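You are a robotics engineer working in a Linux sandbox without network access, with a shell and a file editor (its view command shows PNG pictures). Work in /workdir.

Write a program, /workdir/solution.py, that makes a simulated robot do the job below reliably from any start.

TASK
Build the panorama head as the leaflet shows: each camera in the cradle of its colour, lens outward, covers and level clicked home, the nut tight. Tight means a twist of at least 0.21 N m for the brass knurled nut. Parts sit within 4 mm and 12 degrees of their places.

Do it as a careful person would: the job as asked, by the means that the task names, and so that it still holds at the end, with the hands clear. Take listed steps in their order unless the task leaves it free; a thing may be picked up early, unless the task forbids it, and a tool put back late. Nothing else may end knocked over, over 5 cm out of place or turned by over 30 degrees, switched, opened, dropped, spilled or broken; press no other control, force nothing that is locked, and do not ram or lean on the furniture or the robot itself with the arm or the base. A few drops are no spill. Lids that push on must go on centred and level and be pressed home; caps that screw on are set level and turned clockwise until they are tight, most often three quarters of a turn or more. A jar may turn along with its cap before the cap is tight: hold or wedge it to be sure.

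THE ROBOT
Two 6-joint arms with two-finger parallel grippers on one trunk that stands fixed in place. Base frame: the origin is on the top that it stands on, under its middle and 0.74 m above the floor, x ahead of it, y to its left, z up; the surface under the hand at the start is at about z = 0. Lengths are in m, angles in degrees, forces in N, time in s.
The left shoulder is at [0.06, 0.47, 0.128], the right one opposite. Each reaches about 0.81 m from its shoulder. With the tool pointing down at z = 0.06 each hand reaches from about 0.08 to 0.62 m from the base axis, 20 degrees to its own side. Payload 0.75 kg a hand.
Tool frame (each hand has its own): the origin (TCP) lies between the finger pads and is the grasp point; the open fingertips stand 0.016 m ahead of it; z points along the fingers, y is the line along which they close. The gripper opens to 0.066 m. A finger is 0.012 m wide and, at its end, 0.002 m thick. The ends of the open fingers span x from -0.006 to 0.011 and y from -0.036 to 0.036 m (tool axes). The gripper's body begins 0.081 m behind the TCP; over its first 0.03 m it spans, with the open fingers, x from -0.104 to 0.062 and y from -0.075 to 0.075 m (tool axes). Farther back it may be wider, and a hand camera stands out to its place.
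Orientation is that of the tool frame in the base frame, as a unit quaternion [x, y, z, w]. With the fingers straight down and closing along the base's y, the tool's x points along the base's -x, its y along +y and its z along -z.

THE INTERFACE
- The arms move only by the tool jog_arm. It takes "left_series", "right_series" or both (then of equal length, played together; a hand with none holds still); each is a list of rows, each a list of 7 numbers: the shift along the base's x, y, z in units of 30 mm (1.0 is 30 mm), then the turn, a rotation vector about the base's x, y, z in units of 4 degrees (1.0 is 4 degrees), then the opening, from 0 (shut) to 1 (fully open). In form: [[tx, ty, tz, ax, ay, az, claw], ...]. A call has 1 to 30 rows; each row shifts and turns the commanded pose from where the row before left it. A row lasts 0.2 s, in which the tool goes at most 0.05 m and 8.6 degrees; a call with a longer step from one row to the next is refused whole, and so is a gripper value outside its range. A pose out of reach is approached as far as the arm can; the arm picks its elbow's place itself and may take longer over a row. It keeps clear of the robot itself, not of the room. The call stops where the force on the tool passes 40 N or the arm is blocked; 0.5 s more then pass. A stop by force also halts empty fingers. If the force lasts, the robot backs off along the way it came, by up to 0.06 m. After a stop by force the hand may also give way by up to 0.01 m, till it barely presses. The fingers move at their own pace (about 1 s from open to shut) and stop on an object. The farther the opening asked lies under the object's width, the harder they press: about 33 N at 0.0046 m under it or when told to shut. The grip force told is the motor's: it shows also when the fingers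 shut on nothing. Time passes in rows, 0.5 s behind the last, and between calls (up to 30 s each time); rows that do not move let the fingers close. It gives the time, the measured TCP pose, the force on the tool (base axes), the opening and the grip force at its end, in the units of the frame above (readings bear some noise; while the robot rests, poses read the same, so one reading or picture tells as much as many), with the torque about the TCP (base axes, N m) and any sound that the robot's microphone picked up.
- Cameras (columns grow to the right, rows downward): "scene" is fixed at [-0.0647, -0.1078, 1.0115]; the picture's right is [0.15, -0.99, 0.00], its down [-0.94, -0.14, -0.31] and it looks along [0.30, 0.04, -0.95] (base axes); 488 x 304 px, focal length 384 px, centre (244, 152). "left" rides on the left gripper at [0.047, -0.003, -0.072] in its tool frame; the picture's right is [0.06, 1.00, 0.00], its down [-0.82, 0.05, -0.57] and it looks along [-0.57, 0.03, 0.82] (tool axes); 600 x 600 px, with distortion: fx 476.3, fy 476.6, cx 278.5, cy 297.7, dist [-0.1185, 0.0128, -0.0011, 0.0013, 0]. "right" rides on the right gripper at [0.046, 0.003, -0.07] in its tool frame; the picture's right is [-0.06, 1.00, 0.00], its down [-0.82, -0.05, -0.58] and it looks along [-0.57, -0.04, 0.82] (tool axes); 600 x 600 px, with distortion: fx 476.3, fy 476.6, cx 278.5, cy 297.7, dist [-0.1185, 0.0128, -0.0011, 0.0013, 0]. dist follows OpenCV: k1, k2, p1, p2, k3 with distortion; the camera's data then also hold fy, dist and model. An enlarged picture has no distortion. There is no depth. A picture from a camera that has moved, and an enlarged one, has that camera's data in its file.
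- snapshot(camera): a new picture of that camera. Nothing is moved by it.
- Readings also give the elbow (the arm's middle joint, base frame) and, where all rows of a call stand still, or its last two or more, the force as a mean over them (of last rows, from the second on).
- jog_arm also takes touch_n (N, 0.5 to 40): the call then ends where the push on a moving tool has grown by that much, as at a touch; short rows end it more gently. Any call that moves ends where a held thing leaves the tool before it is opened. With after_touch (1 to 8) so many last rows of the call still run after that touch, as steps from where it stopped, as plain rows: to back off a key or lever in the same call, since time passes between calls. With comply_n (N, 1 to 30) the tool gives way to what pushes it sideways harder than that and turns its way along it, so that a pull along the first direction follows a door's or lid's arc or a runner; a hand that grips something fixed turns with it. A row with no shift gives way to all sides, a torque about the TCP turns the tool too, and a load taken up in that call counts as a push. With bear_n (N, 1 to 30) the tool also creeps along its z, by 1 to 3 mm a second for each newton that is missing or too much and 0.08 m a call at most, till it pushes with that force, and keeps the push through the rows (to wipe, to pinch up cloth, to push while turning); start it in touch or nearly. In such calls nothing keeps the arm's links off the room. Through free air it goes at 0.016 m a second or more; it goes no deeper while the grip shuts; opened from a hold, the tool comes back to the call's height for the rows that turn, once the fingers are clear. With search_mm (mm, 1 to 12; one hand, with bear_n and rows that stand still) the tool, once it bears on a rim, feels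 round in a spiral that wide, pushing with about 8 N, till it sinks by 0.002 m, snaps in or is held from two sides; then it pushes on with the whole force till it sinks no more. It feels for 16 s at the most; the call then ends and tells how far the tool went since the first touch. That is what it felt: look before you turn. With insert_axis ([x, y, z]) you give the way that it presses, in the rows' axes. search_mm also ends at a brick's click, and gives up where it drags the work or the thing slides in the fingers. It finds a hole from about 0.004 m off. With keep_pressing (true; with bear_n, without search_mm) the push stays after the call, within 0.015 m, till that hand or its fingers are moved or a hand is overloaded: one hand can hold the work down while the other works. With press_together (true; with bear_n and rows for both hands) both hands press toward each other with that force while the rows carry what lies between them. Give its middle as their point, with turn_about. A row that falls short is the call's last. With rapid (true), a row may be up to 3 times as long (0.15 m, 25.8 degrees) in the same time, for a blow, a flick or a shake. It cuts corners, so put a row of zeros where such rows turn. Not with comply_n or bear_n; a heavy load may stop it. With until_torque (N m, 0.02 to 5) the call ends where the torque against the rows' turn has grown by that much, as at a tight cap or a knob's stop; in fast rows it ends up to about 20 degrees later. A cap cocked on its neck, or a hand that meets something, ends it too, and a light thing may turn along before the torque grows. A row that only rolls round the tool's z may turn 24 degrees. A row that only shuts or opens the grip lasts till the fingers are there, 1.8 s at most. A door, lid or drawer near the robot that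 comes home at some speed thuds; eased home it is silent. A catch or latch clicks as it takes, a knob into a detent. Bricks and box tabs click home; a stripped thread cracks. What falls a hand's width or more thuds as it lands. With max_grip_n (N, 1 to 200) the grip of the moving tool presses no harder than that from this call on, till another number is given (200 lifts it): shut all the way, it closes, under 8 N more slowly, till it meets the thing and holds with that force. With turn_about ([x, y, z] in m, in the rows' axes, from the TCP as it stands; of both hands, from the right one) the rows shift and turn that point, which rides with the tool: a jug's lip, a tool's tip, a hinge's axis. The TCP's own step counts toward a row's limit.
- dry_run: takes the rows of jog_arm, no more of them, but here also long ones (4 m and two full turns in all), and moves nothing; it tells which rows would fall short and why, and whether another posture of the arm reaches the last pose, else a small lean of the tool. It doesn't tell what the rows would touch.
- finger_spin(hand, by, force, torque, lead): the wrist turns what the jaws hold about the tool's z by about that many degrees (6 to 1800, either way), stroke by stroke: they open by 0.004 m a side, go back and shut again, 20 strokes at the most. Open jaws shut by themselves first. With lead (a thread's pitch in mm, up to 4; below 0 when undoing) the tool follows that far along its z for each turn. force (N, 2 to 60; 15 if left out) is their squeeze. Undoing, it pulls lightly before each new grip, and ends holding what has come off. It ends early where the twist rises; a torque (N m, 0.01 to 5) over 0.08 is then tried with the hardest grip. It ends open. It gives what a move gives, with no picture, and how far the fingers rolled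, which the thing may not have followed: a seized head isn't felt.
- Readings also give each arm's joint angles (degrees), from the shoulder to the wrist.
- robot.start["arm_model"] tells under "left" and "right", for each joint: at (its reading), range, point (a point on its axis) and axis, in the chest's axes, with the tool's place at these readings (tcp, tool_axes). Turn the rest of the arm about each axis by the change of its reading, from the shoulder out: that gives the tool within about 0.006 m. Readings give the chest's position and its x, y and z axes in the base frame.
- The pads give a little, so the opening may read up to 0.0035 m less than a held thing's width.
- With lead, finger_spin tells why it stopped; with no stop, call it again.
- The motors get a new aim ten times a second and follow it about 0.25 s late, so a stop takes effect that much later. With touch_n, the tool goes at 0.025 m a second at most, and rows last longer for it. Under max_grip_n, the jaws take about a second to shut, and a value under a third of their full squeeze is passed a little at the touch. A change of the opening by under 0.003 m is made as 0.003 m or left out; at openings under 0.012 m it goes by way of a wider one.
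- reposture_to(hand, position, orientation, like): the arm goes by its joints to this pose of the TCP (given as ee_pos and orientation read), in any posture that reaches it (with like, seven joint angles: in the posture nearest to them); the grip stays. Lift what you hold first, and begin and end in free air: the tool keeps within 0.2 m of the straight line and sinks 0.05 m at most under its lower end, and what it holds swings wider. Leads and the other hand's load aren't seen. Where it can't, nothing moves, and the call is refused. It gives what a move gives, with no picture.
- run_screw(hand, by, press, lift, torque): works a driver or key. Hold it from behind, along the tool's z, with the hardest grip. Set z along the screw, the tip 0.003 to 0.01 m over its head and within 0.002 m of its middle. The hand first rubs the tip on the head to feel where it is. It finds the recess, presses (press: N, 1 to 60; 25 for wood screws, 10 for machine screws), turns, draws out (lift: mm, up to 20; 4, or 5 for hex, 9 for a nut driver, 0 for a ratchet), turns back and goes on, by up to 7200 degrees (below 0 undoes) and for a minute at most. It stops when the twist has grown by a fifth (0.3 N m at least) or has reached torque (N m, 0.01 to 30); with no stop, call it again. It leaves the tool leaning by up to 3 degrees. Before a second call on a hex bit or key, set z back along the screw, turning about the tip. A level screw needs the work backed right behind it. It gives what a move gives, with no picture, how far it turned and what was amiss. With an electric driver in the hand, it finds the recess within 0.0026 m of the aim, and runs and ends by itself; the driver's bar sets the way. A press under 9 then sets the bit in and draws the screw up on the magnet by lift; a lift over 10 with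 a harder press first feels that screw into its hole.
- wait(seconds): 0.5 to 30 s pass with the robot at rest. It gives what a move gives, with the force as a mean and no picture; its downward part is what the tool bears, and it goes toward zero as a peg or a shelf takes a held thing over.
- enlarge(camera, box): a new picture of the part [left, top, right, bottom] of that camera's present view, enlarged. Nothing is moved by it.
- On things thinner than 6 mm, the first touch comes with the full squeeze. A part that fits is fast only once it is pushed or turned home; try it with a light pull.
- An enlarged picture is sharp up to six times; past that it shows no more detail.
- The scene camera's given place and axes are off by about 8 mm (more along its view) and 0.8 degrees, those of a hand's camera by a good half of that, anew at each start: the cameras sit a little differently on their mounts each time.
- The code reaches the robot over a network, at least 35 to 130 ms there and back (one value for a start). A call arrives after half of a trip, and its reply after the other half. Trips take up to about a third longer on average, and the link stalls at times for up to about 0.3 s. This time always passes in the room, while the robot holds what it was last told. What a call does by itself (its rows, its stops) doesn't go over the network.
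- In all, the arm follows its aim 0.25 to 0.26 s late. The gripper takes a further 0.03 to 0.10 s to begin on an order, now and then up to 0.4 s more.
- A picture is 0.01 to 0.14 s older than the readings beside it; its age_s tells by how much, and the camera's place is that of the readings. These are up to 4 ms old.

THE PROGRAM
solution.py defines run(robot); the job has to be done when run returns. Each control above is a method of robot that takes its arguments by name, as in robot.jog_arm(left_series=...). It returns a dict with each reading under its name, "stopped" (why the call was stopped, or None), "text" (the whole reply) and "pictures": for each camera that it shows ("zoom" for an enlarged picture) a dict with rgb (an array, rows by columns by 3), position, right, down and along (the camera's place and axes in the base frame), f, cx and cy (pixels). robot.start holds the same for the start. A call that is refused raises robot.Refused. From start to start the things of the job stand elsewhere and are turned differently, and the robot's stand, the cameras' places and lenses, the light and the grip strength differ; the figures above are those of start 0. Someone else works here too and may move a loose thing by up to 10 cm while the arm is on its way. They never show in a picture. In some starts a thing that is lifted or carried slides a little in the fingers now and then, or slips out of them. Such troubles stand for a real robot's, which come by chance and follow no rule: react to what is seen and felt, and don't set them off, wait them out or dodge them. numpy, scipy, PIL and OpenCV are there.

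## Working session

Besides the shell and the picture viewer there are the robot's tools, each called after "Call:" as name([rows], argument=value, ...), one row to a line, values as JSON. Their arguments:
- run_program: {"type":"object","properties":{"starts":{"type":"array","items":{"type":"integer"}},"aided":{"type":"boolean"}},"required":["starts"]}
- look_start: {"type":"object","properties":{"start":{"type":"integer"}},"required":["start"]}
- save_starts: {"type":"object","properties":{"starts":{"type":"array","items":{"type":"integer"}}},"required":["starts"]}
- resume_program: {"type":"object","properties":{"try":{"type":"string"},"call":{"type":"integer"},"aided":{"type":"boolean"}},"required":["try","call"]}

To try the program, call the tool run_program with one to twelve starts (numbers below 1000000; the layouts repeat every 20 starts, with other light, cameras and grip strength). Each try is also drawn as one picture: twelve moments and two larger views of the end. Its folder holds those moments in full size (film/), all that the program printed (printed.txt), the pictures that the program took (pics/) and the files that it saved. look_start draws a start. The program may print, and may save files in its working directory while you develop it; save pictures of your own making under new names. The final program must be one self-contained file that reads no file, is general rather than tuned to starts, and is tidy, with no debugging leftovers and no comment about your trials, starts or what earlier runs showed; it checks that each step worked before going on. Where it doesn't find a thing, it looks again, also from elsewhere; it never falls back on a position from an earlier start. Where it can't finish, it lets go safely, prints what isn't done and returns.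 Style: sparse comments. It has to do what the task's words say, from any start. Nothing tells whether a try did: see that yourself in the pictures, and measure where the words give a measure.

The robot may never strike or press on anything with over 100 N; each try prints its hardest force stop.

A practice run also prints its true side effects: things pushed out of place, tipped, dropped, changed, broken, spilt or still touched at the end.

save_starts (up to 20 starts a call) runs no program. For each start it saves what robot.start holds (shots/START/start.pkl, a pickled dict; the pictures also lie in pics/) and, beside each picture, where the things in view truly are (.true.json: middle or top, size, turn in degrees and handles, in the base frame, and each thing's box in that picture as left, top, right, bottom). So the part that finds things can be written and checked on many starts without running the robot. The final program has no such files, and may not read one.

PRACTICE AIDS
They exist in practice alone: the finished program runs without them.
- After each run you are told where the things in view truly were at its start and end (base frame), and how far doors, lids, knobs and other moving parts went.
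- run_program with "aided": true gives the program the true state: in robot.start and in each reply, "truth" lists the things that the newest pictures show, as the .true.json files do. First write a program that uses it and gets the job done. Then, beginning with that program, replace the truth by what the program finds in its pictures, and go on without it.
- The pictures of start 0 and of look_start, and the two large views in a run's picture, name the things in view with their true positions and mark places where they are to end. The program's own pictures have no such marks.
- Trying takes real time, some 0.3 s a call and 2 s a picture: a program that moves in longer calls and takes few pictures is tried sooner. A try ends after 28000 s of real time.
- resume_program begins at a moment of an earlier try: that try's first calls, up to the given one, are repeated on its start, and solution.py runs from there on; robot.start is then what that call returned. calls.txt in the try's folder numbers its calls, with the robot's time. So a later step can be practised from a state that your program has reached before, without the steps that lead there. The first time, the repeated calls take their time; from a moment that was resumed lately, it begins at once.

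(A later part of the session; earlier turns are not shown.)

```bash
cd /workdir/dev && cat d_fit.py e_arm.py
```

```text
# --------------------------------------------------------- contour fitting

# Log chroma of each paint: red over green, blue over green.
CHROMA = {"red": (0.92, -0.04), "green": (-0.52, -0.42), "blue": (-0.33, 0.50), "yellow": (0.16, -1.0),
          "orange": (0.67, -1.25), "brass": (0.24, -0.95), "knurl": (0.2, -0.7), "lime": (-0.22, -0.65)}
SHINY = {"brass", "knurl", "steel"}
WARM = {"brass", "knurl", "yellow", "orange"}


class View:
    """A picture without distortion; at is the camera's pose as the robot reads it."""

    def __init__(self, picture, gains=(1, 1, 1)):
        self.rgb = picture["rgb"].astype(np.float32) * np.array(gains, np.float32)
        self.f, self.c = picture["f"], np.array([picture["cx"], picture["cy"]]) - 0.5
        self.size = np.array(self.rgb.shape[1::-1])
        u, _, vt = np.linalg.svd(np.array([picture["right"], picture["down"], picture["along"]]).T)
        self.at = pose(picture["position"], u @ vt)
        self.light = float(np.percentile(self.rgb[::6, ::6].mean(2), 80))

    def project(self, X):
        return X[..., :2] / np.maximum(X[..., 2:], 1e-4) * self.f + self.c

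    def rays(self, uv):
        uv = np.atleast_2d(uv)
        return np.c_[(uv - self.c) / self.f, np.ones(len(uv))]

    def inside(self, uv, margin=0):
        return ((uv > margin) & (uv < self.size - 1 - margin)).all(-1)

    def sample(self, uv):
        uv = uv.astype(np.float32)
        return cv2.remap(self.rgb, uv[..., 0], uv[..., 1], cv2.INTER_LINEAR, borderMode=cv2.BORDER_REPLICATE)


def white_balance(rgb):
    """Gains that make the table grey."""
    pixels = rgb[::4, ::4].reshape(-1, 3) + 1.0
    chroma = np.log(pixels[:, ::2] / pixels[:, 1:2])
    pale = (np.abs(chroma).max(1) < 0.25) & (pixels[:, 1] > 0.6 * np.percentile(pixels[:, 1], 85))
    u, v = np.percentile(chroma[pale], 55, axis=0) if pale.sum() > 200 else (0, 0)
    return np.exp([-u, 0, -v])


def likeness(rgb, paint, light):
    """How well colours go with a paint, from 0 to 1."""
    logs = np.log(rgb + 10.0)
    u, v = logs[..., 0] - logs[..., 1], logs[..., 2] - logs[..., 1]
    shade = rgb.mean(-1) / light
    if paint in CHROMA:
        a, b = CHROMA[paint]
        along = (u * a + v * b) / (a * a + b * b)
        across = (u * b - v * a) / math.hypot(a, b)
        hue = np.arctan2(across, np.maximum(along * math.hypot(a, b), 0) + 0.15)
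        return np.clip((along - 0.3) / 0.25, 0, 1) * np.exp(-(hue / 0.33) ** 4)
    grey = np.exp(-((u * u + v * v) / 0.3 ** 2) ** 2)
    if paint in ("black", "finger"):
        return np.exp(-((u * u + v * v) / 0.4 ** 2) ** 2) * np.clip((0.55 - shade) / 0.2, 0, 1)
    return grey * np.clip((shade - 0.15) / 0.2, 0, 1) if paint == "white" else 0.3 + 0.7 * grey


class Backdrop:
    """The front faces of bodies (mesh, pose in the camera's frame), for casting rays."""

    def __init__(self, bodies):
        self.groups = []
        for mesh, T in bodies:
            front = mesh.normals @ inv(T)[:3, 3] > mesh.levels + 1e-9
            a, b, c = apply(T, mesh.verts)[mesh.tris[front]].transpose(1, 0, 2)
            planes = np.array([np.cross(b, c), np.cross(c, a), np.cross(a, b)])
            planes /= (planes[0] * a).sum(1)[:, None]
            self.groups.append((apply(T, mesh.centre), mesh.radius, planes, mesh.labels[front]))

    def cast(self, rays):
        """Depth, paint and body of the first hit along each ray."""
        nearness = np.zeros(len(rays))
        paint, body = np.full(len(rays), PAINT["ground"]), np.full(len(rays), -1)
        ways = unit(rays)
        for k, (centre, radius, planes, labels) in enumerate(self.groups):
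            rows = np.flatnonzero(centre @ centre - (ways @ centre) ** 2 < radius ** 2)
            if len(rows) and len(labels):
                r = rays[rows]
                hits = np.minimum(np.minimum(r @ planes[0].T, r @ planes[1].T), r @ planes[2].T) >= 0
                i, j = np.nonzero(hits)
                near = (r[i] * planes[:, j].sum(0)).sum(1)
                order = np.argsort(near)
                order = order[near[order] > nearness[rows[i[order]]]]
                i, j = rows[i[order]], j[order]
                nearness[i], paint[i], body[i] = near[order], labels[j], k
        return 1 / np.maximum(nearness, 1e-3), paint, body


@dataclass
class Contour:
    edge: np.ndarray
    share: np.ndarray
    points: np.ndarray
    uv: np.ndarray
    normal: np.ndarray
    inner: np.ndarray
    outer: np.ndarray


def contour(view, mesh, T, backdrop, count):
    """Points on the visible outlines and paint borders of a body, with the paints on both sides."""
    front = mesh.normals @ inv(T)[:3, 3] > mesh.levels
    first, second = front[mesh.edges[:, 2]], front[mesh.edges[:, 3]]
    X = apply(T, mesh.verts)
    shown = (first != second) | (first & second & mesh.painted)
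    shown &= (X[mesh.edges[:, 0], 2] > 0.015) & (X[mesh.edges[:, 1], 2] > 0.015)
    ids = np.flatnonzero(shown)
    a, b = view.project(X[mesh.edges[ids, 0]]), view.project(X[mesh.edges[ids, 1]])
    seen = ((np.maximum(a, b) > 0) & (np.minimum(a, b) < view.size)).all(1)
    ids, a, b = ids[seen], a[seen], b[seen]
    length = np.linalg.norm(b - a, axis=1)
    ends = np.cumsum(length)
    total = ends[-1] if len(ends) else 0.0
    along = np.arange(0.5, total, max(3.0, total / count))
    k = np.searchsorted(ends, along)
    share, edge = 1 - (ends[k] - along) / length[k], ids[k]
    points = (mesh.verts[mesh.edges[edge, 0]] * (1 - share[:, None])
              + mesh.verts[mesh.edges[edge, 1]] * share[:, None])
    X = apply(T, points)
    uv = view.project(X)
    normal = unit(b[k] - a[k])[:, ::-1] * [-1, 1] * np.where(first[edge], 1, -1)[:, None]
    inner = mesh.labels[np.where(first[edge], mesh.edges[edge, 2], mesh.edges[edge, 3])]
    depth, paint, _ = backdrop.cast(view.rays(np.vstack([uv + 2.5 * normal, uv - 1.5 * normal])))
    n = len(uv)
    outer, free = paint[:n], depth[:n] - X[:, 2]
    slack = 1.0 * MM + 8 * X[:, 2] / view.f
    keep = view.inside(uv, 4) & (free > -slack) & (depth[n:] > X[:, 2] - 2 * slack) & (paint[n:] == inner)
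    keep &= (outer != inner) | (free > 1.5 * slack)
    keep &= (inner != PAINT["bore"]) | (first & second)[edge]
    keep &= (outer != PAINT["finger"]) | ((inner != PAINT["black"]) & (free > 0))
    return Contour(*(v[keep] for v in (edge, share, points, uv, normal, inner, outer)))


def border_likeness(within, beyond, a, b, light):
    """How well the colours on the two sides of an edge go with the paints a and b."""
    if a == "bore":
        within, beyond, a, b = beyond, within, b, a
    score = 0.03 + 0.97 * likeness(within, a, light)
    if b == "bore":
        return score * np.where(within.sum(-1) > beyond.sum(-1), 1, 0.5 if a in SHINY else 0)
    if a == b or {a, b} <= WARM:
        return np.maximum(score, 0.4 * (a in SHINY))
    if a not in ("white", "steel"):
        score *= 1 - 0.92 * likeness(beyond, a, light)
    if b in CHROMA or b == "black":
        score *= (0.1 + 0.9 * likeness(beyond, b, light)) * (1 - 0.7 * likeness(within, b, light))
    return score


def edge_scores(view, c, reach):
    """For each point, how likely its border lies at each offset along the normal, and that offset."""
    stride = max(1.0, reach / 16)
    half = int(math.ceil(reach / stride))
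    offsets = np.arange(-half - 4, half + 5) * stride
    line = c.uv[:, None] + offsets[:, None] * c.normal[:, None]
    side = (c.normal[:, ::-1] * [-1, 1])[:, None]
    rgb = sum(view.sample(line + side * t) for t in (-2, -1, 0, 1, 2)) / 5
    rgb = (rgb[:, :-2] + 2 * rgb[:, 1:-1] + rgb[:, 2:]) / 4
    slope = np.linalg.norm(rgb[:, 2:] - rgb[:, :-2], axis=2)
    before, here, after = slope[:, 1:-3], slope[:, 2:-2], slope[:, 3:-1]
    peak = (here >= before) & (here > after)
    fine = np.clip(0.5 * (after - before) / np.maximum(2 * here - before - after, 1e-3), -0.5, 0.5)
    within, beyond = (rgb[:, :-6] + rgb[:, 1:-5]) / 2, (rgb[:, 6:] + rgb[:, 5:-1]) / 2
    contrast = np.linalg.norm(within - beyond, axis=2) / (np.minimum(within, beyond).mean(2) + 25)
    score = peak * contrast ** 2 / (contrast ** 2 + 0.2 ** 2) * here / (here + 4)
    for inner, outer in set(zip(c.inner.tolist(), c.outer.tolist())):
        rows = (c.inner == inner) & (c.outer == outer)
        score[rows] *= border_likeness(within[rows], beyond[rows], PAINTS[inner], PAINTS[outer], view.light)
    score *= view.inside(line[:, 4:-4], 2)
    return score, offsets[4:-4] + fine * stride


def pixel_rows(view, X, normal, origin):
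    """How far points move along their normals, in pixels, as a body shifts and turns about origin."""
    g = np.c_[normal, -(normal * X[:, :2]).sum(1) / X[:, 2]] * (view.f / X[:, 2:])
    return np.hstack([g, np.cross(X - origin, g)])


@dataclass
class Fit:
    """A pose in the camera's frame, what the picture alone tells of it, and the share of outline found."""
    T: np.ndarray
    information: np.ndarray
    pull: np.ndarray
    found: float
    points: int


def fit_pose(view, members, T, prior, others=(), reaches=(16, 8, 4, 3), count=500, start=None):
    """Fits a rigid group of (mesh, offset) to the picture; T and prior are the pose's belief."""
    belief, T = T, T if start is None else start
    H, pull, found, n = np.zeros((6, 6)), np.zeros(6), 0.0, 0
    for reach in reaches:
        bodies = [(mesh, T @ offset) for mesh, offset in members]
        backdrop = Backdrop(bodies + list(others))
        whole = sum(mesh.radius for mesh, _ in members)
        parts = [contour(view, mesh, at, backdrop, count * mesh.radius / whole) for mesh, at in bodies]
        for part, (_, offset) in zip(parts, members):
            part.points = apply(offset, part.points)
        c = Contour(*(np.concatenate(v) for v in zip(*(vars(p).values() for p in parts))))
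        n = len(c.uv)
        if n < 8:
            return Fit(T, np.zeros((6, 6)), np.zeros(6), 0.0, n)
        score, offsets = edge_scores(view, c, reach)
        rows = np.arange(n)
        for spread in reach * np.array([0.7, 0.5, 0.35, 0.25]):
            X = apply(T, c.points)
            misses = offsets - ((view.project(X) - c.uv) * c.normal).sum(1)[:, None]
            weights = score / (1 + (misses / spread) ** 2) ** 2
            best = weights.argmax(1)
            miss, weight = misses[rows, best], weights[rows, best]
            J = pixel_rows(view, X, c.normal, T[:3, 3])
            noise = (0.4 + 0.2 * spread + 0.06 * MM * view.f / X[:, 2]) * math.sqrt(max(1, n / 40))
            weighted = J.T * (weight / noise ** 2)
            H, pull = weighted @ J, weighted @ miss
            step = np.linalg.solve(H + prior, pull + prior @ gap(T, belief))
            T, pull = nudged(T, step), pull - H @ step
        close = np.abs(miss - J @ step) < 1.3 + 0.15 * MM * view.f / X[:, 2]
        found = float(np.mean(close & (score[rows, best] > 0.12)))
    return Fit(T, H, pull, found, n)


# -------------------------------------------------------------------- arms

OPENING = 0.066
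WHOLE = (0, 0, 600, 600)
STILL = np.zeros(6)


def eased(rows):
    t = np.linspace(0, 1, rows + 1)[1:]
    return t * t * (3 - 2 * t)


class Setback(Exception):
    """A step did not work."""


class Calibration:
    """Where a hand truly is: joint zeros, sag, the stand of the arm and the camera's mount."""

    SPREAD = np.r_[np.array([2, 1.5, 1.5, 3, 2, 3]) * DEG, np.array([0.1, 0.3, 0.4, 0.4]) * DEG,
                   [4 * MM] * 3, [0.5 * DEG] * 2, [4.5 * MM] * 3, [0.5 * DEG] * 3]

    def __init__(self, shoulder, mount):
        self.shoulder, self.drawn_mount = shoulder, mount
        self.values = np.zeros(len(self.SPREAD))

    def weights(self, q):
        T, points, axes = forward(self.shoulder, q)
        loads = (((points[1] + points[2]) / 2, 7.8), (0.4 * points[2] + 0.6 * points[3], 7.4),
                 (points[3] + 0.085 * T[:3, 2], 8.3))
        return np.array([sum(load * (axes[j, 1] * (c[0] - points[j, 0]) - axes[j, 0] * (c[1] - points[j, 1]))
                             for c, load in loads[min(j - 1, 2):]) for j in range(1, 5)])

    def bend(self, q):
        return self.values[:6] + np.r_[0, self.values[6:10] * self.weights(q), 0]

    @property
    def stand(self):
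        return pose(self.shoulder + self.values[10:13], rot(np.r_[self.values[13:15], 0])) @ pose(-self.shoulder)

    @property
    def mount(self):
        return pose(self.values[15:18], rot(self.values[18:21])) @ self.drawn_mount

    def tool(self, q):
        return self.stand @ forward(self.shoulder, q + self.bend(q))[0]

    def joints(self, T):
        true = inverse(self.shoulder, inv(self.stand) @ T)
        return wrap(true - self.bend(true - self.values[:6]))

    def rough_joints(self, poses):
        return wrap(inverse(self.shoulder, inv(self.stand) @ poses) - self.bend(np.radians([0, 20, 70, 0, 90, 0])))

    def slopes(self, q, point):
        """How the camera's frame shifts at a point and turns, per value, in base axes."""
        T, points, axes = forward(self.shoulder, q + self.bend(q))
        turns = np.vstack([axes, axes[1:5] * self.weights(q)[:, None], np.zeros((3, 3)), [EX, EY],
                           np.zeros((3, 3)), T[:3, :3].T])
        centres = np.vstack([points, points[1:5], [self.shoulder] * 5, [T[:3, 3]] * 6])
        shifts = np.cross(turns, point - centres)
        shifts[10:13], shifts[15:18] = np.eye(3), T[:3, :3].T
        return np.hstack([shifts, turns]).T


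class Arm:
    """Moves one arm in true coordinates, making up for the sag and friction of its joints."""

    GIVE = np.array([0.165, 0.165, 0.12, 0.45, 0.4, 3.3]) * DEG
    JERK = np.array([0.15, 0.2, 0.2, 0.11, 0.13, 0.2]) * DEG

    def __init__(self, robot, name):
        self.robot, self.name = robot, name
        self.side = 1 if name == "left" else -1
        start = robot.start
        self.shoulder = np.array(start["arm_model"][name]["point"][1]) + start["chest position"]
        self.take(start)
        self.lens = start["pictures"][name]
        self.model = Calibration(self.shoulder, inv(self.read) @ View(self.lens).at)
        self.gains = white_balance(self.lens["rgb"])
        self.aim, self.bias, self.claw = self.read, np.zeros(6), 1.0
        self.sounds = ""

    def take(self, reply):
        self.stopped = reply.get("stopped")
        self.read = pose(reply[self.name + "_ee_pos"], from_quat(reply[self.name + "_orientation"]))
        self.q = inverse(self.shoulder, self.read)
        if np.isnan(self.q).any():
            self.q = np.radians(np.delete(reply[self.name + "_joint angles"], 2))
            self.q[[0, 3, 5]] *= -self.side
        self.opening = reply[self.name + "_opening"]
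        self.force = np.array(reply.get(self.name + "_mean force", reply[self.name + "_ft_force"]))
        self.moment = np.array(reply[self.name + "_moment"])
        self.text = reply.get("text", "")

    @property
    def T(self):
        return self.model.tool(self.q)

    def solve(self, T):
        q = self.model.joints(T)
        return q if ((q > JOINT_LOW - 3 * DEG) & (q < JOINT_HIGH + 3 * DEG)).all() else None

    def jacobian(self, q, point):
        T, points, axes = forward(self.shoulder, q + self.model.bend(q))
        return np.hstack([np.cross(axes, apply(T, point) - points), axes]).T

    def friction(self, q):
        """The middle and the half width of the band in which a joint's command leads it at rest."""
        load = np.r_[0, self.model.weights(q), 0]
        return (self.bias - self.GIVE * load,
                np.array([0.19, 0.55 + 0.065 * abs(load[1]), 0.5, 0.2, 0.24, 0.22]) * DEG)

    @property
    def slack(self):
        return np.nan_to_num(wrap(inverse(self.shoulder, self.aim) - self.q) - self.friction(self.q)[0])

    def reposture(self, q):
        """Goes there by the joints, which also makes the commanded pose known."""
        T = forward(self.shoulder, q + self.friction(q)[0] - self.bias)[0]
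        like = np.insert(np.degrees(q) * [-self.side, 1, 1, -self.side, 1, -self.side], 2, 0)
        self.take(self.robot.reposture_to(hand=self.name, position=T[:3, 3].tolist(), orientation=to_quat(T),
                                          like=like.tolist()))
        self.aim, self.bias = self.read if self.stopped else T, np.zeros(6)

    def jog(self, steps, **options):
        """Sends steps of the commanded pose; tells why the call was stopped, if it was."""
        for first in range(0, len(steps), 30):
            some = steps[first:first + 30]
            rows = [[*map(float, step[:3] / 0.03), *map(float, step[3:] / (4 * DEG)), self.claw] for step in some]
            self.take(self.robot.jog_arm(**{self.name + "_series": rows}, **options))
            self.sounds += self.text
            for step in some:
                self.aim = nudged(self.aim, step)
            if self.stopped:
                self.aim, self.bias = self.read, np.zeros(6)
                break
        return self.stopped

    def command(self, aims, rest=0, **options):
        aim, steps = self.aim, []
        for q in aims:
            step = gap(aim, forward(self.shoulder, q)[0])
            parts = int(max(norm(step[:3]) / 0.048, norm(step[3:]) / (8.4 * DEG))) + 1
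            steps += [step / parts] * parts
            aim = nudged(aim, step)
        return self.jog(steps + [STILL] * rest, **options)

    def follow(self, path, fine=False, touching=False, rest=0, **options):
        """Goes through joint angles, a row for each. Fine moves add to the lead that a joint has."""
        q, slack, aims = self.q, self.slack, []
        for goal in path:
            middle, band = self.friction(goal)
            way = np.sign(goal - q)
            wanted = way * (np.maximum(0.75 * band, way * slack) if fine else band)
            slack = slack + (wanted - slack) * np.minimum(np.abs(goal - q) / (0.02 * DEG), 1)
            q = goal
            aims.append(q + middle + slack)
        if not self.command(aims, rest, **options) and not touching:
            miss = self.slack - slack
            self.bias = self.bias + miss - np.clip(miss, -0.6 * DEG, 0.6 * DEG)
        return self.stopped

    def path_to(self, goal, pace=0.012):
        start = self.T
        step = gap(start, goal)
        rows = int(max(norm(step[:3]) / pace, norm(step[3:]) / (pace * 300 * DEG)) * 1.4) + 1
        path = np.array([self.model.joints(nudged(start, step * t)) for t in eased(rows)])
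        if not (path[:, 2] > 20 * DEG).all() or np.abs(path[:, 4:] / [122, 173]).max() > DEG:
            raise Setback("a pose is out of reach")
        return path

    def line(self, goal, pace=0.012, **options):
        return self.follow(self.path_to(goal, pace), **options)

    def at_height(self, q, point, z):
        """The joint angles with the shoulder alone turned so that a point of the tool is at that height."""
        q = q.copy()
        for _ in range(3):
            q[1] += (z - apply(self.model.tool(q), point)[2]) / min(self.jacobian(q, point)[2, 1], -0.1)
        return q

    def settle(self, goal, point, within=0.8 * MM, height=1.0 * MM, angle=1.2 * DEG, tries=7, ahead=False):
        """Small moves of few joints bring a point of the tool to its goal; with ahead, the shoulder is left to do."""
        target = apply(goal, point)
        scale = 1 / np.array([within, within, height, angle, angle, angle])
        joints = [0, 2, 3, 4, 5] if ahead else range(6)
        for attempt in range(tries + 1):
            q = self.at_height(self.q, point, target[2]) if ahead else self.q
            T = self.model.tool(q)
            error = np.r_[target - apply(T, point), gap(T, goal)[3:]] * scale
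            worst = max(norm(error[:2]), abs(error[2]), norm(error[3:]))
            if worst < 1 or attempt == tries:
                break
            J = self.jacobian(q, point) * scale[:, None]
            if ahead:
                J = J - np.outer(J[:, 1], J[2] / J[2, 1])
            best = (np.inf, None)
            for count in range(1, len(joints) + 1):
                for used in map(list, itertools.combinations(joints, count)):
                    part = J[:, used]
                    move = np.linalg.solve(part.T @ part + np.eye(count) / (3 * DEG) ** 2, part.T @ error)
                    left = norm(error - part @ move) ** 2 + norm(part * self.JERK[used]) ** 2
                    if left < best[0]:
                        best = (left, np.eye(6)[:, used] @ move)
            if self.follow([self.q + 0.8 * best[1]], fine=True, rest=1):
                return np.inf
        return worst

    def bear(self, force, point, rows=3):
        """Commands the joints so that a point of the tool, held where it is, pushes with that force."""
        middle, band = self.friction(self.q)
        torque = self.jacobian(self.q, point)[:3].T @ force
        wanted = self.GIVE * torque + band * np.clip(torque / [2, 2, 2, 0.5, 0.5, 0.5], -1, 1)
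        return self.command(np.linspace(self.slack, wanted, rows + 1)[1:] + self.q + middle, rest=2)

    def grip(self, width, force=None):
        self.claw = float(np.clip(width / OPENING, 0, 1))
        self.jog([STILL] * 2, **({} if force is None else {"max_grip_n": force}))

    def pixels(self, points):
        """Where points show in the camera's plain picture, lens distortion included."""
        X = apply(inv(self.T @ self.model.mount), points)
        xy = np.clip(X[:, :2] / np.maximum(X[:, 2:], 1e-3), -0.9, 0.9)
        r2 = (xy ** 2).sum(1, keepdims=True)
        k = self.lens.get("dist", (0, 0))
        return xy * (1 + k[0] * r2 + k[1] * r2 ** 2) * self.lens["f"] + [self.lens["cx"], self.lens["cy"]]

    def look(self, points=None, margin=25, least=150):
        """An undistorted picture, enlarged round the points; its pose is the calibrated one."""
        box = WHOLE
        if points is not None:
            uv = self.pixels(points)
            low, high = np.clip(uv.min(0) - margin, 0, 600), np.clip(uv.max(0) + margin, 0, 600)
            size = min(600, max(least, *(high - low)))
            corner = np.clip((low + high - size) / 2, 0, 600 - size)
            box = (*corner, *(corner + size))
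        reply = self.robot.enlarge(camera=self.name, box=[int(round(v)) for v in box])
        view = View(reply["pictures"]["zoom"], self.gains)
        q = inverse(self.shoulder, view.at @ inv(self.model.drawn_mount))
        if not np.isnan(q).any():
            self.q = q
        view.arm, view.q, view.tool, view.opening = self, self.q, self.T, self.opening
        view.at = view.tool @ self.model.mount
        return view


def viewpoint(target, distance, R, offset=0.3):
    """The tool pose, turned as R, from which the camera has the target clear of the fingers."""
    ray = unit([-offset, 0, 1])
    return pose(target - R @ (np.array([0.0465, 0, -0.071]) + ray * distance), R)


def turned_by(R):
    out = np.zeros((6, 6))
    out[:3, :3] = out[3:, 3:] = R[:3, :3]
    return out


def spread(shift, turn, axes=np.eye(3)):
    """A pose's covariance from standard deviations, one or three for each of shift and turn."""
    return turned_by(axes) @ np.diag(np.r_[np.ones(3) * shift, np.ones(3) * turn] ** 2) @ turned_by(axes).T


class Survey:
    """Fits the head's place and both arms' calibrations to sightings of the head."""

    def __init__(self, arms, head):
        self.arms, self.head, self.sightings = arms, head, []
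        self.size = len(Calibration.SPREAD)
        self.prior = np.r_[[0.05, 0.05, 20 * DEG], Calibration.SPREAD, Calibration.SPREAD] ** -2
        self.covariance = np.diag(1 / self.prior)
        for arm in arms:
            arm.model.values = np.zeros(self.size)

    def expect(self, arm, q):
        """The head's pose in the camera's frame, and its slopes by all unknowns."""
        camera = arm.model.tool(q) @ arm.model.mount
        J = np.zeros((6, len(self.prior)))
        J[[0, 1, 5], [0, 1, 2]] = 1
        first = 3 + self.arms.index(arm) * self.size
        J[:, first:first + self.size] = -arm.model.slopes(q, self.head[:3, 3])
        return inv(camera) @ self.head, turned_by(camera).T @ J

    def surprise(self, arm, q, fit):
        """How unlikely a sighting is, as a squared number of standard deviations."""
        T, J = self.expect(arm, q)
        miss, doubt = gap(T, fit.T), J @ self.covariance @ J.T + spread(0.6 * MM, 0.2 * DEG)
        return float(miss @ np.linalg.solve(np.eye(6) + fit.information @ doubt, fit.information) @ miss)

    def add(self, arm, q, fit):
        self.sightings.append((arm, q, fit))
        noise = spread(0.2 * MM, 0.06 * DEG)
        for _ in range(3):
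            values = np.r_[0, 0, 0, self.arms[0].model.values, self.arms[1].model.values]
            H, pull = np.diag(self.prior), -self.prior * values
            for owner, angles, seen in self.sightings:
                T, J = self.expect(owner, angles)
                soften = np.linalg.inv(np.eye(6) + seen.information @ noise)
                W, miss = soften @ seen.information, gap(T, seen.T)
                trust = 1.0 if len(self.sightings) < 4 or seen is fit else 1 / (1 + miss @ W @ miss / 40)
                H += trust * J.T @ W @ J
                pull += trust * J.T @ (W @ miss + soften @ seen.pull)
            self.covariance = np.linalg.inv(H)
            step = self.covariance @ pull
            self.head = nudged(self.head, np.r_[step[:2], 0, 0, 0, step[2]])
            for k, owner in enumerate(self.arms):
                owner.model.values = owner.model.values + step[3 + k * self.size:3 + (k + 1) * self.size]
```

```bash
cd /workdir/dev && cat f_scene.py h_plan.py
```

```text
# ------------------------------------------------------------------- scene

PAD = np.array([3.5, 0, 11]) * MM
UP, OVER = np.eye(3), rx(math.pi)
SLOPE = 60 * DEG


def solid(centre, size, radius=0.0, R=None):
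    """A box with rounded upright edges, given in mm."""
    return pose(np.array(centre) * MM, R), np.array(size) * MM / 2, radius * MM


def easel(foot, yaw=0.0, width=0.9, height=0.5):
    """The leaflet's board as a solid, from the middle of its lower edge."""
    at = pose([*foot, 0], rz(yaw) @ ry(-SLOPE)) @ pose([height / 2, 0, -0.05])
    return at, np.array([height / 2, width / 2, 0.05]), 0.0


def spins(count):
    return [rz(2 * math.pi * k / count) for k in range(count)]


@dataclass(eq=False)
class Kind:
    """A sort of part. Pinches are (point in mm, closing axis, width in mm, cost), rests are ways to lie,
    and twins are turns about its middle after which it looks much the same."""
    name: str
    mesh: Mesh
    solids: list
    symmetry: list
    pinches: list
    rests: list
    twins: list
    pad: tuple = tuple(PAD)

    def __post_init__(self):
        self.round = len(self.symmetry) > 8
        grasps = []
        for point, axis, width, cost in self.pinches:
            down = -EZ if abs(axis[2]) < 0.5 else EX
            for angle, flip in itertools.product(np.arange(-180, 180, 7.5) * DEG, (1, -1)):
                z = rot(axis * angle) @ down
                R = np.array([np.cross(axis * flip, z), axis * flip, z]).T
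                grasps.append((pose(np.array(point) * MM - R @ self.pad, R), width * MM, cost))
        self.grasps, self.widths, self.costs = map(np.array, zip(*grasps)) if grasps else ((), (), ())

    def resting(self, xy, R, floor=0.0):
        """The pose, turned as R, with the middle over xy and the lowest point on the floor."""
        middle = R @ self.mesh.centre
        return pose([xy[0] - middle[0], xy[1] - middle[1], floor - (self.mesh.verts @ R[2]).min()], R)


def camera_kind(colour):
    pinches = [((0, 0, 34), EX, 58, 0), ((0, 0, 24), EX, 58, 1), ((0, 0, 22), EZ, 44, 3)]
    pinches += [((x, 0, z), EY, 26, 2) for x in (-21, 21) for z in (30, 37)]
    return Kind(colour + " camera", CAMERAS[colour], [solid((0, 0, 22), (58, 26, 44), 4), solid((0, -16, 29), (23, 6, 23))],
                spins(1), pinches, [UP, rx(-90 * DEG), rx(72 * DEG), ry(90 * DEG), ry(-90 * DEG), OVER],
                [OVER, ry(math.pi), rz(math.pi)])


KINDS = {kind.name: kind for kind in [camera_kind(colour) for colour in COLOURS] + [
    Kind("cell", CELL, [solid((0, 0, 17), (32, 11, 34), 2)], spins(2),
         [((0, 0, 31), EX, 32, 0), ((0, 0, 32.5), EX, 32, 1), ((0, 0, 31), EY, 11, 1.5), ((0, 0, 17), EZ, 34, 3)]
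         + [((0, y, z), EX, 32, 1.2) for y in (-3, 3) for z in (20, 30, 32)],
         [UP, rx(90 * DEG), ry(90 * DEG), OVER], [OVER]),
    Kind("cover", COVER, [solid((0, 0, 6.5), (42, 21, 13), 3)], spins(2),
         [((0, 0, z), axis, width, cost + extra) for z, cost in ((8.5, 0), (10.5, 0.6), (6.5, 1))
          for axis, width, extra in ((EX, 42, 0), (EY, 21, 0.5))],
         [UP, rx(90 * DEG), ry(90 * DEG)], []),
    Kind("clamp", CLAMP, [solid((0, 0, 9), (30, 30, 18), 15)]
         + [solid(R @ [38, 0, 3], (50, 22, 6), 4, R) for R in map(rz, np.radians([30, 150, 270]))], spins(3),
         [((0, 0, z), rz(a * DEG) @ EX, 30, cost) for a in range(0, 60, 10) for z, cost in ((13.5, 0), (15.5, 0.8))],
         [UP, OVER], []),
    Kind("nut", NUT, [solid((0, 0, 10), (30, 30, 12), 15)], spins(24),
         [((0, 0, 11), EX, 30, 0), ((0, 0, 13), EX, 30, 0.8)], [UP, OVER, rx(90 * DEG)], [OVER], (0.3 * MM, 0, PAD[2])),
    Kind("level", LEVEL, [solid((0, 0, 11), (22, 22, 22), 11)], spins(24),
         [((0, 0, 16), EX, 22, 0), ((0, 0, 18), EX, 22, 0.8), ((0, 0, 11), EX, 22, 1)],
         [UP, rx(90 * DEG), OVER], [OVER]),
    Kind("tube", TUBE, [solid((0, 0, 29), (28, 28, 58), 14)], spins(24),
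         [((0, 0, 46), EX, 28, 0), ((0, 0, 34), EX, 28, 1)], [UP, rx(90 * DEG)], [OVER])]}
HEAD_KIND = Kind("head", HEAD, [solid((0, 0, 7), (174, 174, 14), 87), solid((0, 0, 52), (15, 15, 105), 7.5),
                                (SOCKET @ pose([0, 0, 3.5 * MM]), np.array([15.5, 15.5, 3.5]) * MM, 6 * MM)]
                 + [(at @ pose([0, 0, 6.5 * MM]), np.array([33.5, 17.5, 6.5]) * MM, 3 * MM) for at in CRADLES.values()],
                 spins(1), [], [UP], [])
TRAY_SOLIDS = ([solid((0, 0, 2), (208, 268, 4))] + [solid((x, 0, 4.5), (5, 268, 9)) for x in (-102, 102)]
               + [solid((0, y, 4.5), (208, 5, 9)) for y in (-132, 132)])
HOLDER_SOLIDS = [(at @ pose([0, 0, 5 * MM]), np.array([24.3, 13.9, 5]) * MM, 2 * MM) for at in HOLDERS]
TRAY_KINDS = [Kind(name, TRAYS[name], TRAY_SOLIDS + extra, spins(1), [], [UP], [])
              for name, extra in (("camera tray", HOLDER_SOLIDS), ("parts tray", []))]


@dataclass(eq=False)
class Thing:
    """A thing's pose, in the room or, with a parent, on the head or in a hand."""
    kind: Kind
    local: np.ndarray
    parent: object = None

    @property
    def T(self):
        return self.local if self.parent is None else self.parent.T @ self.local

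    @property
    def middle(self):
        return apply(self.T, self.kind.mesh.centre)

    def put(self, T, parent=None):
        self.parent, self.local = parent, T if parent is None else inv(parent.T) @ T

    def solids(self, T=None):
        T = self.T if T is None else T
        return [(T @ at, half, radius) for at, half, radius in self.kind.solids]

    def corners(self, T=None):
        low, high = self.kind.mesh.verts.min(0), self.kind.mesh.verts.max(0)
        return apply(self.T if T is None else T, list(itertools.product(*zip(low, high))))


class Obstacles:
    def __init__(self, solids):
        at, self.half, self.radius = map(np.array, zip(*solids))
        self.centre, self.axes = at[:, :3, 3], at[:, :3, :3]

    def distances(self, points, rows=slice(None)):
        d = np.abs((points - self.centre[rows, None]) @ self.axes[rows]) - self.half[rows, None]
        radius = self.radius[rows, None]
        x, y, z = d[..., 0] + radius, d[..., 1] + radius, d[..., 2]
        flat = np.hypot(np.maximum(x, 0), np.maximum(y, 0)) + np.minimum(np.maximum(x, y), 0) - radius
        return np.hypot(np.maximum(flat, 0), np.maximum(z, 0)) + np.minimum(np.maximum(flat, z), 0)

    def clearance(self, points, padding=0.0):
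        """The least distance of the points from the solids and the table."""
        middle = (points.min(0) + points.max(0)) / 2
        near = self.distances(middle[None])[:, 0] < np.linalg.norm(points - middle, axis=1).max() + 0.03
        return float((np.vstack([self.distances(points, near), points[None, :, 2]]) - padding).min())


def outline(corners, spacing):
    corners = np.array(corners, float)
    return np.vstack([np.linspace(a, b, int(norm(b - a) / spacing) + 2)[:-1]
                      for a, b in zip(corners, np.roll(corners, -1, 0))])


def gripper_points():
    """Points on the shut +y finger and on the hand's body, each with the room it needs."""
    _, base, tip = np.array(finger_mesh(), float)
    finger = np.vstack([outline(tip + (base - tip) * t, 3 + 9 * t) for t in (0, .05, .11, .18, .27, .38, .5, .64, .8, 1)]
                       + [outline(base + [0, 0, dz], 12) for dz in (-12, -24)])
    body = np.vstack([outline([(x0, -y, z), (x1, -y, z), (x1, y, z), (x0, y, z)], 12) for x0, x1, y, z in (
        (-24, 24, 75, -81), (-8, 8, 60, -81), (-30, 30, 75, -105), (40, 62, 12, -76), (24, 64, 12, -95),
        (-95, -60, 30, -104), (-78, -30, 12, -108), (-106, -50, 32, -125), (-104, 35, 32, -150), (-35, 35, 40, -200))])
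    return finger * MM, np.clip(0.06 * (16 - finger[:, 2]), 0, 4) * MM, body * MM


FINGER_POINTS, FINGER_PADDING, BODY_POINTS = gripper_points()


def hand_points(opening, body=True):
    finger = FINGER_POINTS + [0, opening / 2, 0]
    points = [finger, finger * [1, -1, 1]] + [BODY_POINTS] * body
    return np.vstack(points), np.r_[FINGER_PADDING, FINGER_PADDING, [6 * MM] * len(BODY_POINTS) * body]


class Scene:
    """What is known of the things on the table."""

    def __init__(self, arms):
        self.arms, self.head, self.things, self.trays = arms, None, [], []
        self.leaflet = easel([0.55, 0])
        self.fixtures = [solid((0, 0, 500), (120, 120, 1000), 60)]
        self.fixtures += [solid((*arm.shoulder[:2] / MM, 80), (170, 170, 160), 85) for arm in arms]

    def standing(self, without=()):
        return [thing for thing in [self.head] + self.trays + self.things
                if thing is not None and thing not in without and thing.parent not in self.arms]

    def obstacles(self, without=(), extra=()):
        return Obstacles(self.fixtures + [self.leaflet] + list(extra) + [s for thing in self.standing(without) for s in thing.solids()])

    def bodies(self, view, without=(), around=None):
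        """Meshes and their poses in the camera's frame; with around, only those that may overlap that ball."""
        eye = inv(view.at)
        bodies = [(thing.kind.mesh, eye @ thing.T) for thing in [self.head] + self.trays + self.things
                  if thing is not None and thing not in without and thing.parent in (None, self.head, view.arm)]
        bodies += [(mesh, eye @ view.tool @ pose([0, side * view.opening / 2, 0])) for side, mesh in FINGERS.items()]
        if around is None:
            return bodies
        centre, radius = apply(eye, around[0]), around[1]

        def overlaps(mesh, T):
            other = apply(T, mesh.centre)
            apart = math.acos(np.clip(unit(other) @ unit(centre), -1, 1))
            return apart < math.asin(min(1, mesh.radius / norm(other))) + math.asin(min(1, radius / norm(centre)))
        return [body for body in bodies if overlaps(*body)]

    def fit(self, view, thing, doubt, wide=4 * MM, start=None):
        """Fits a thing, and what is mounted on it, to a picture. Returns its pose in the room and the fit."""
        mounted = [other for other in self.things if other.parent is thing]
        members = [(thing.kind.mesh, np.eye(4))] + [(other.kind.mesh, other.local) for other in mounted]
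        eye, middle = inv(view.at), apply(thing.T if start is None else start, thing.kind.mesh.centre)
        frame = turned_by(eye)
        reaches = [max(3.0, min(48.0, wide * view.f / max(0.05, apply(eye, middle)[2])))]
        while reaches[-1] > 4:
            reaches.append(max(3.0, reaches[-1] / 2))
        fit = fit_pose(view, members, eye @ thing.T, frame @ np.linalg.inv(doubt) @ frame.T,
                       self.bodies(view, mounted + [thing], (middle, thing.kind.mesh.radius + wide)), reaches + [3],
                       600 if thing.kind.mesh.radius > 0.08 else 220, None if start is None else eye @ start)
        return view.at @ fit.T, fit

    def fuse(self, views, thing, doubt, wide):
        """Fits a thing to several pictures in turn; returns the share of its outline that they show."""
        for view in views:
            T, fit = self.fit(view, thing, doubt, wide)
            if fit.found > 0.45:
                thing.put(T)
                frame = turned_by(view.at)
                doubt = np.linalg.inv(np.linalg.inv(doubt) + frame @ fit.information @ frame.T / 2)
        fits = [self.fit(view, thing, spread(0.4 * MM, 0.3 * DEG), 0)[1] for view in views]
        return sum(fit.found * fit.points for fit in fits) / (sum(fit.points for fit in fits) + 5)

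    def colouring(self, views, thing):
        """How much colour the pictures show where the thing, as it lies, is coloured, for each of its pixels."""
        mesh, total, count = thing.kind.mesh, 0.0, 1
        for view in views:
            T = inv(view.at) @ thing.T
            corners = view.project(apply(T, mesh.verts))
            uv = np.dstack(np.meshgrid(*np.linspace(corners.min(0), corners.max(0), 56).T))
            others = self.bodies(view, [thing], (thing.middle, mesh.radius))
            _, paints, body = Backdrop([(mesh, T)] + others).cast(view.rays(uv.reshape(-1, 2)))
            own = (body == 0) & view.inside(uv).ravel()
            if own.sum() > 100:
                rgb, paints = view.sample(uv).reshape(-1, 3)[own], paints[own]
                paint = next((PAINTS[k] for k in mesh.labels if PAINTS[k] in CHROMA), "red")
                logs, chroma = np.log(rgb + 10), np.array(CHROMA[paint])
                colour = np.clip((logs[:, ::2] - logs[:, 1:2]) @ chroma / (chroma @ chroma), 0, 1.1) - 0.55
                dark = np.clip(3 - 5 * rgb.max(1) / np.percentile(rgb.max(1), 85), -1, 1)
                total += colour[(paints == PAINT[paint]) | (paints == PAINT["bore"])].sum() + 0.5 * dark[paints == PAINT["bore"]].sum()
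                count += own.sum()
        return total / count

    def floor(self, xy):
        """The height of the flat surface under a point."""
        for tray in self.trays:
            if (np.abs(apply(inv(tray.T), [*xy, 0])[:2]) < [0.1, 0.13]).all():
                return TRAY_FLOOR
        return DECK if norm(xy - self.head.T[:2, 3]) < 0.087 else 0.0


# ---------------------------------------------------------------- planning

CRUISE = 0.13
HOVER = 12 * MM


def posture_cost(q):
    """How far joint angles are from comfortable ones; infinite outside their range."""
    d = np.degrees(q)
    cost = ((np.maximum(48 - d[..., 2], 0) / 12) ** 2 + (np.maximum(d[..., 4] - 106, 0) / 8) ** 2
            + (np.maximum(40 - d[..., 4], 0) / 12) ** 2 + (d[..., 3] / 90) ** 2 + (d[..., 5] / 165) ** 6)
    return np.where(((q > JOINT_LOW) & (q < JOINT_HIGH)).all(-1), cost, np.inf)


def raised(arm, q, points, height):
    """The joint angles with the shoulder turned back until the points of the tool are above a height."""
    for _ in range(2):
        heights = apply(arm.model.tool(q), points)[:, 2]
        if heights.min() < height - 1 * MM:
            q = arm.at_height(q, points[heights.argmin()], height)
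    return q


class Stances:
    """The cost of each grasp of a thing at one pose, for one arm. Collisions are checked on demand.

    With entry, the thing is set down from that far above; without, it is picked up."""

    def __init__(self, arm, thing, T, obstacles, entry=None, symmetry=None, grasps=None, upright=25 * DEG):
        self.arm, self.thing, self.obstacles, self.entry = arm, thing, obstacles, entry
        self.least = 1 * MM if grasps is None else -3 * MM
        kind = thing.kind
        self.poses = np.array([T @ pose(R=R) for R in symmetry or kind.symmetry])
        self.widths = kind.widths if grasps is None else np.full(len(grasps), arm.opening + 1.5 * MM)
        self.tools = self.poses[:, None] @ (kind.grasps if grasps is None else grasps)
        lean = np.arccos(np.clip(-self.tools[..., 2, 2], -1, 1))
        self.cost = np.where(lean < 64 * DEG, (lean / upright) ** 2 + (self.tools[..., 2, 1] / 0.3) ** 2, np.inf)
        some = np.isfinite(self.cost)
        angles = [arm.model.rough_joints(T) for T in self.course(self.tools[some])]
        self.cost[some] += np.max([posture_cost(q) for q in angles], 0)
        self.cost[some] += np.where(np.ptp(angles, axis=0)[:, 5] < math.pi, 0, np.inf)
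        self.openings = {}

    def course(self, tool):
        """The tool at the thing, and at the ends of its straight ways in and out."""
        above, back = tool.copy(), tool.copy()
        if self.entry is not None:
            above[..., 2, 3] += self.entry + 4 * MM
            return [tool, above]
        above[..., 2, 3] += 20 * MM
        back[..., :3, 3] -= tool[..., :3, 2] * 40 * MM
        return [tool, above, back]

    def checked(self, grasp):
        """Whether the best way to take that grasp has been checked before; if not, it is now."""
        index = (int(self.cost[:, grasp].argmin()), grasp)
        if index in self.openings:
            return True
        self.openings[index], penalty = self.check(index)
        self.cost[index] += penalty
        return False

    def check(self, index):
        arm, (tool, *ends), width = self.arm, self.course(self.tools[index]), self.widths[index[1]]
        angles = [arm.solve(T) for T in [tool] + ends]
        if any(q is None for q in angles):
            return width, np.inf
        shut = hand_points(width, body=False)
        room = self.obstacles.clearance(apply(tool, shut[0]), shut[1])
        for at, half, radius in self.thing.solids(self.poses[index[0]])[1:]:
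            room = min(room, Obstacles([(at, half, radius)]).clearance(apply(tool, shut[0])))
        way = [tool] + [nudged(tool, gap(tool, end) * t) for end in ends for t in (0.25, 0.6, 1)]
        for q in angles[1:]:
            high = raised(arm, q, shut[0][::12], CRUISE)
            way += [arm.model.tool(q + (high - q) * t) for t in (0.3, 0.65, 1)]
        best = (width, np.inf)
        for spare, extra in ((14 * MM, 0), (8 * MM, 0.5)) if self.entry is None else ((8 * MM, 0),):
            opening = min(OPENING, width + spare)
            points, padding = hand_points(opening)
            least = room
            for T in way:
                if least > self.least:
                    least = min(least, self.obstacles.clearance(apply(T, points), padding))
            penalty = extra + (max(4.5 * MM - least, 0) / (2 * MM)) ** 2 if least > self.least else np.inf
            if penalty < best[1]:
                best = (opening, penalty)
            if penalty < 0.5:
                break
        eye = (ends[-1] @ arm.model.mount)[:3, 3]
        sight = np.linspace(eye, apply(tool, PAD), 12)[:8]
        return best[0], best[1] + (max(25 * MM - self.obstacles.clearance(sight), 0) / (12 * MM)) ** 2

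    def choice(self, grasp):
        """The thing's pose, the tool's pose and the opening for the best way to take a grasp."""
        index = (int(self.cost[:, grasp].argmin()), grasp)
        return self.poses[index[0]], self.tools[index], self.openings[index]


def best_grasp(stances, costs=0.0, limit=np.inf):
    """The grasp that suits all stances best, and its cost."""
    while True:
        total = costs + sum(s.cost.min(0) for s in stances)
        grasp = int(total.argmin())
        if not total[grasp] < limit:
            return None, np.inf
        if all(s.checked(grasp) for s in stances):
            return grasp, float(total[grasp])


@dataclass
class Leg:
    """One carry: an arm, its stances for picking, a grasp, and where to set down if not at the goal."""
    cost: float
    arm: Arm = None
    pick: Stances = None
    grasp: int = None
    stopover: np.ndarray = None


def plan_carry(scene, thing, goal, entry, shun=()):
    """The first leg of the best way to bring a thing to its goal, by way of a stopover if need be."""
    kind, arms, obstacles = thing.kind, scene.arms, scene.obstacles([thing])
    picks = [Stances(arm, thing, thing.T, obstacles, upright=35 * DEG) for arm in arms]
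    for pick in picks:
        for arm, tool in shun:
            if arm is pick.arm:
                pick.cost += 3 * ((pick.tools[..., :3, :3] * tool[:3, :3]).sum((-1, -2)) > 2.8)
    places = [Stances(arm, thing, goal, obstacles, entry, upright=17 * DEG) for arm in arms]
    best = Leg(np.inf)
    for pick, place in zip(picks, places):
        grasp, cost = best_grasp([pick, place], kind.costs, best.cost)
        if grasp is not None:
            best = Leg(cost, pick.arm, pick, grasp)
    detour = 5.0
    if best.cost < detour + 2:
        return best
    spots = [np.array([x, y]) for x in np.arange(0.14, 0.45, 0.03) for y in np.arange(-0.4, 0.41, 0.04)]
    reach = kind.mesh.radius + 22 * MM
    spots = [xy for xy in spots if obstacles.distances(np.array([[*xy, 6 * MM]])).min() > reach]
    spots.sort(key=lambda xy: norm((xy - [0.2, 0]) * [1, 1.5]))
    spots = spots[:1] + [xy for xy in spots[1:] if norm(xy - spots[0]) > 0.07][:2]
    for rests in (kind.rests[:1], [R for R in kind.rests if abs(R[2, 2]) < 0.1]):
        turning = rests[0] is not UP
        if turning and (best.arm or tilt_of(thing.T) < 100 * DEG):
            break
        headings = spins(1 if kind.round and not turning else 12)
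        for xy, R, heading in itertools.product(spots, rests, headings):
            stop = kind.resting(xy, heading @ R)
            second = 0.0 if turning else min(best_grasp(
                [Stances(place.arm, thing, stop, obstacles, upright=35 * DEG), place], kind.costs, best.cost - detour)[1]
                for place in places)
            for pick in picks if second + detour < best.cost else ():
                down = Stances(pick.arm, thing, stop, obstacles, 5 * MM, upright=35 * DEG)
                grasp, first = best_grasp([pick, down], kind.costs, best.cost - detour - second)
                if grasp is not None:
                    best = Leg(first + second + detour, pick.arm, pick, grasp, stop)
    return best
```

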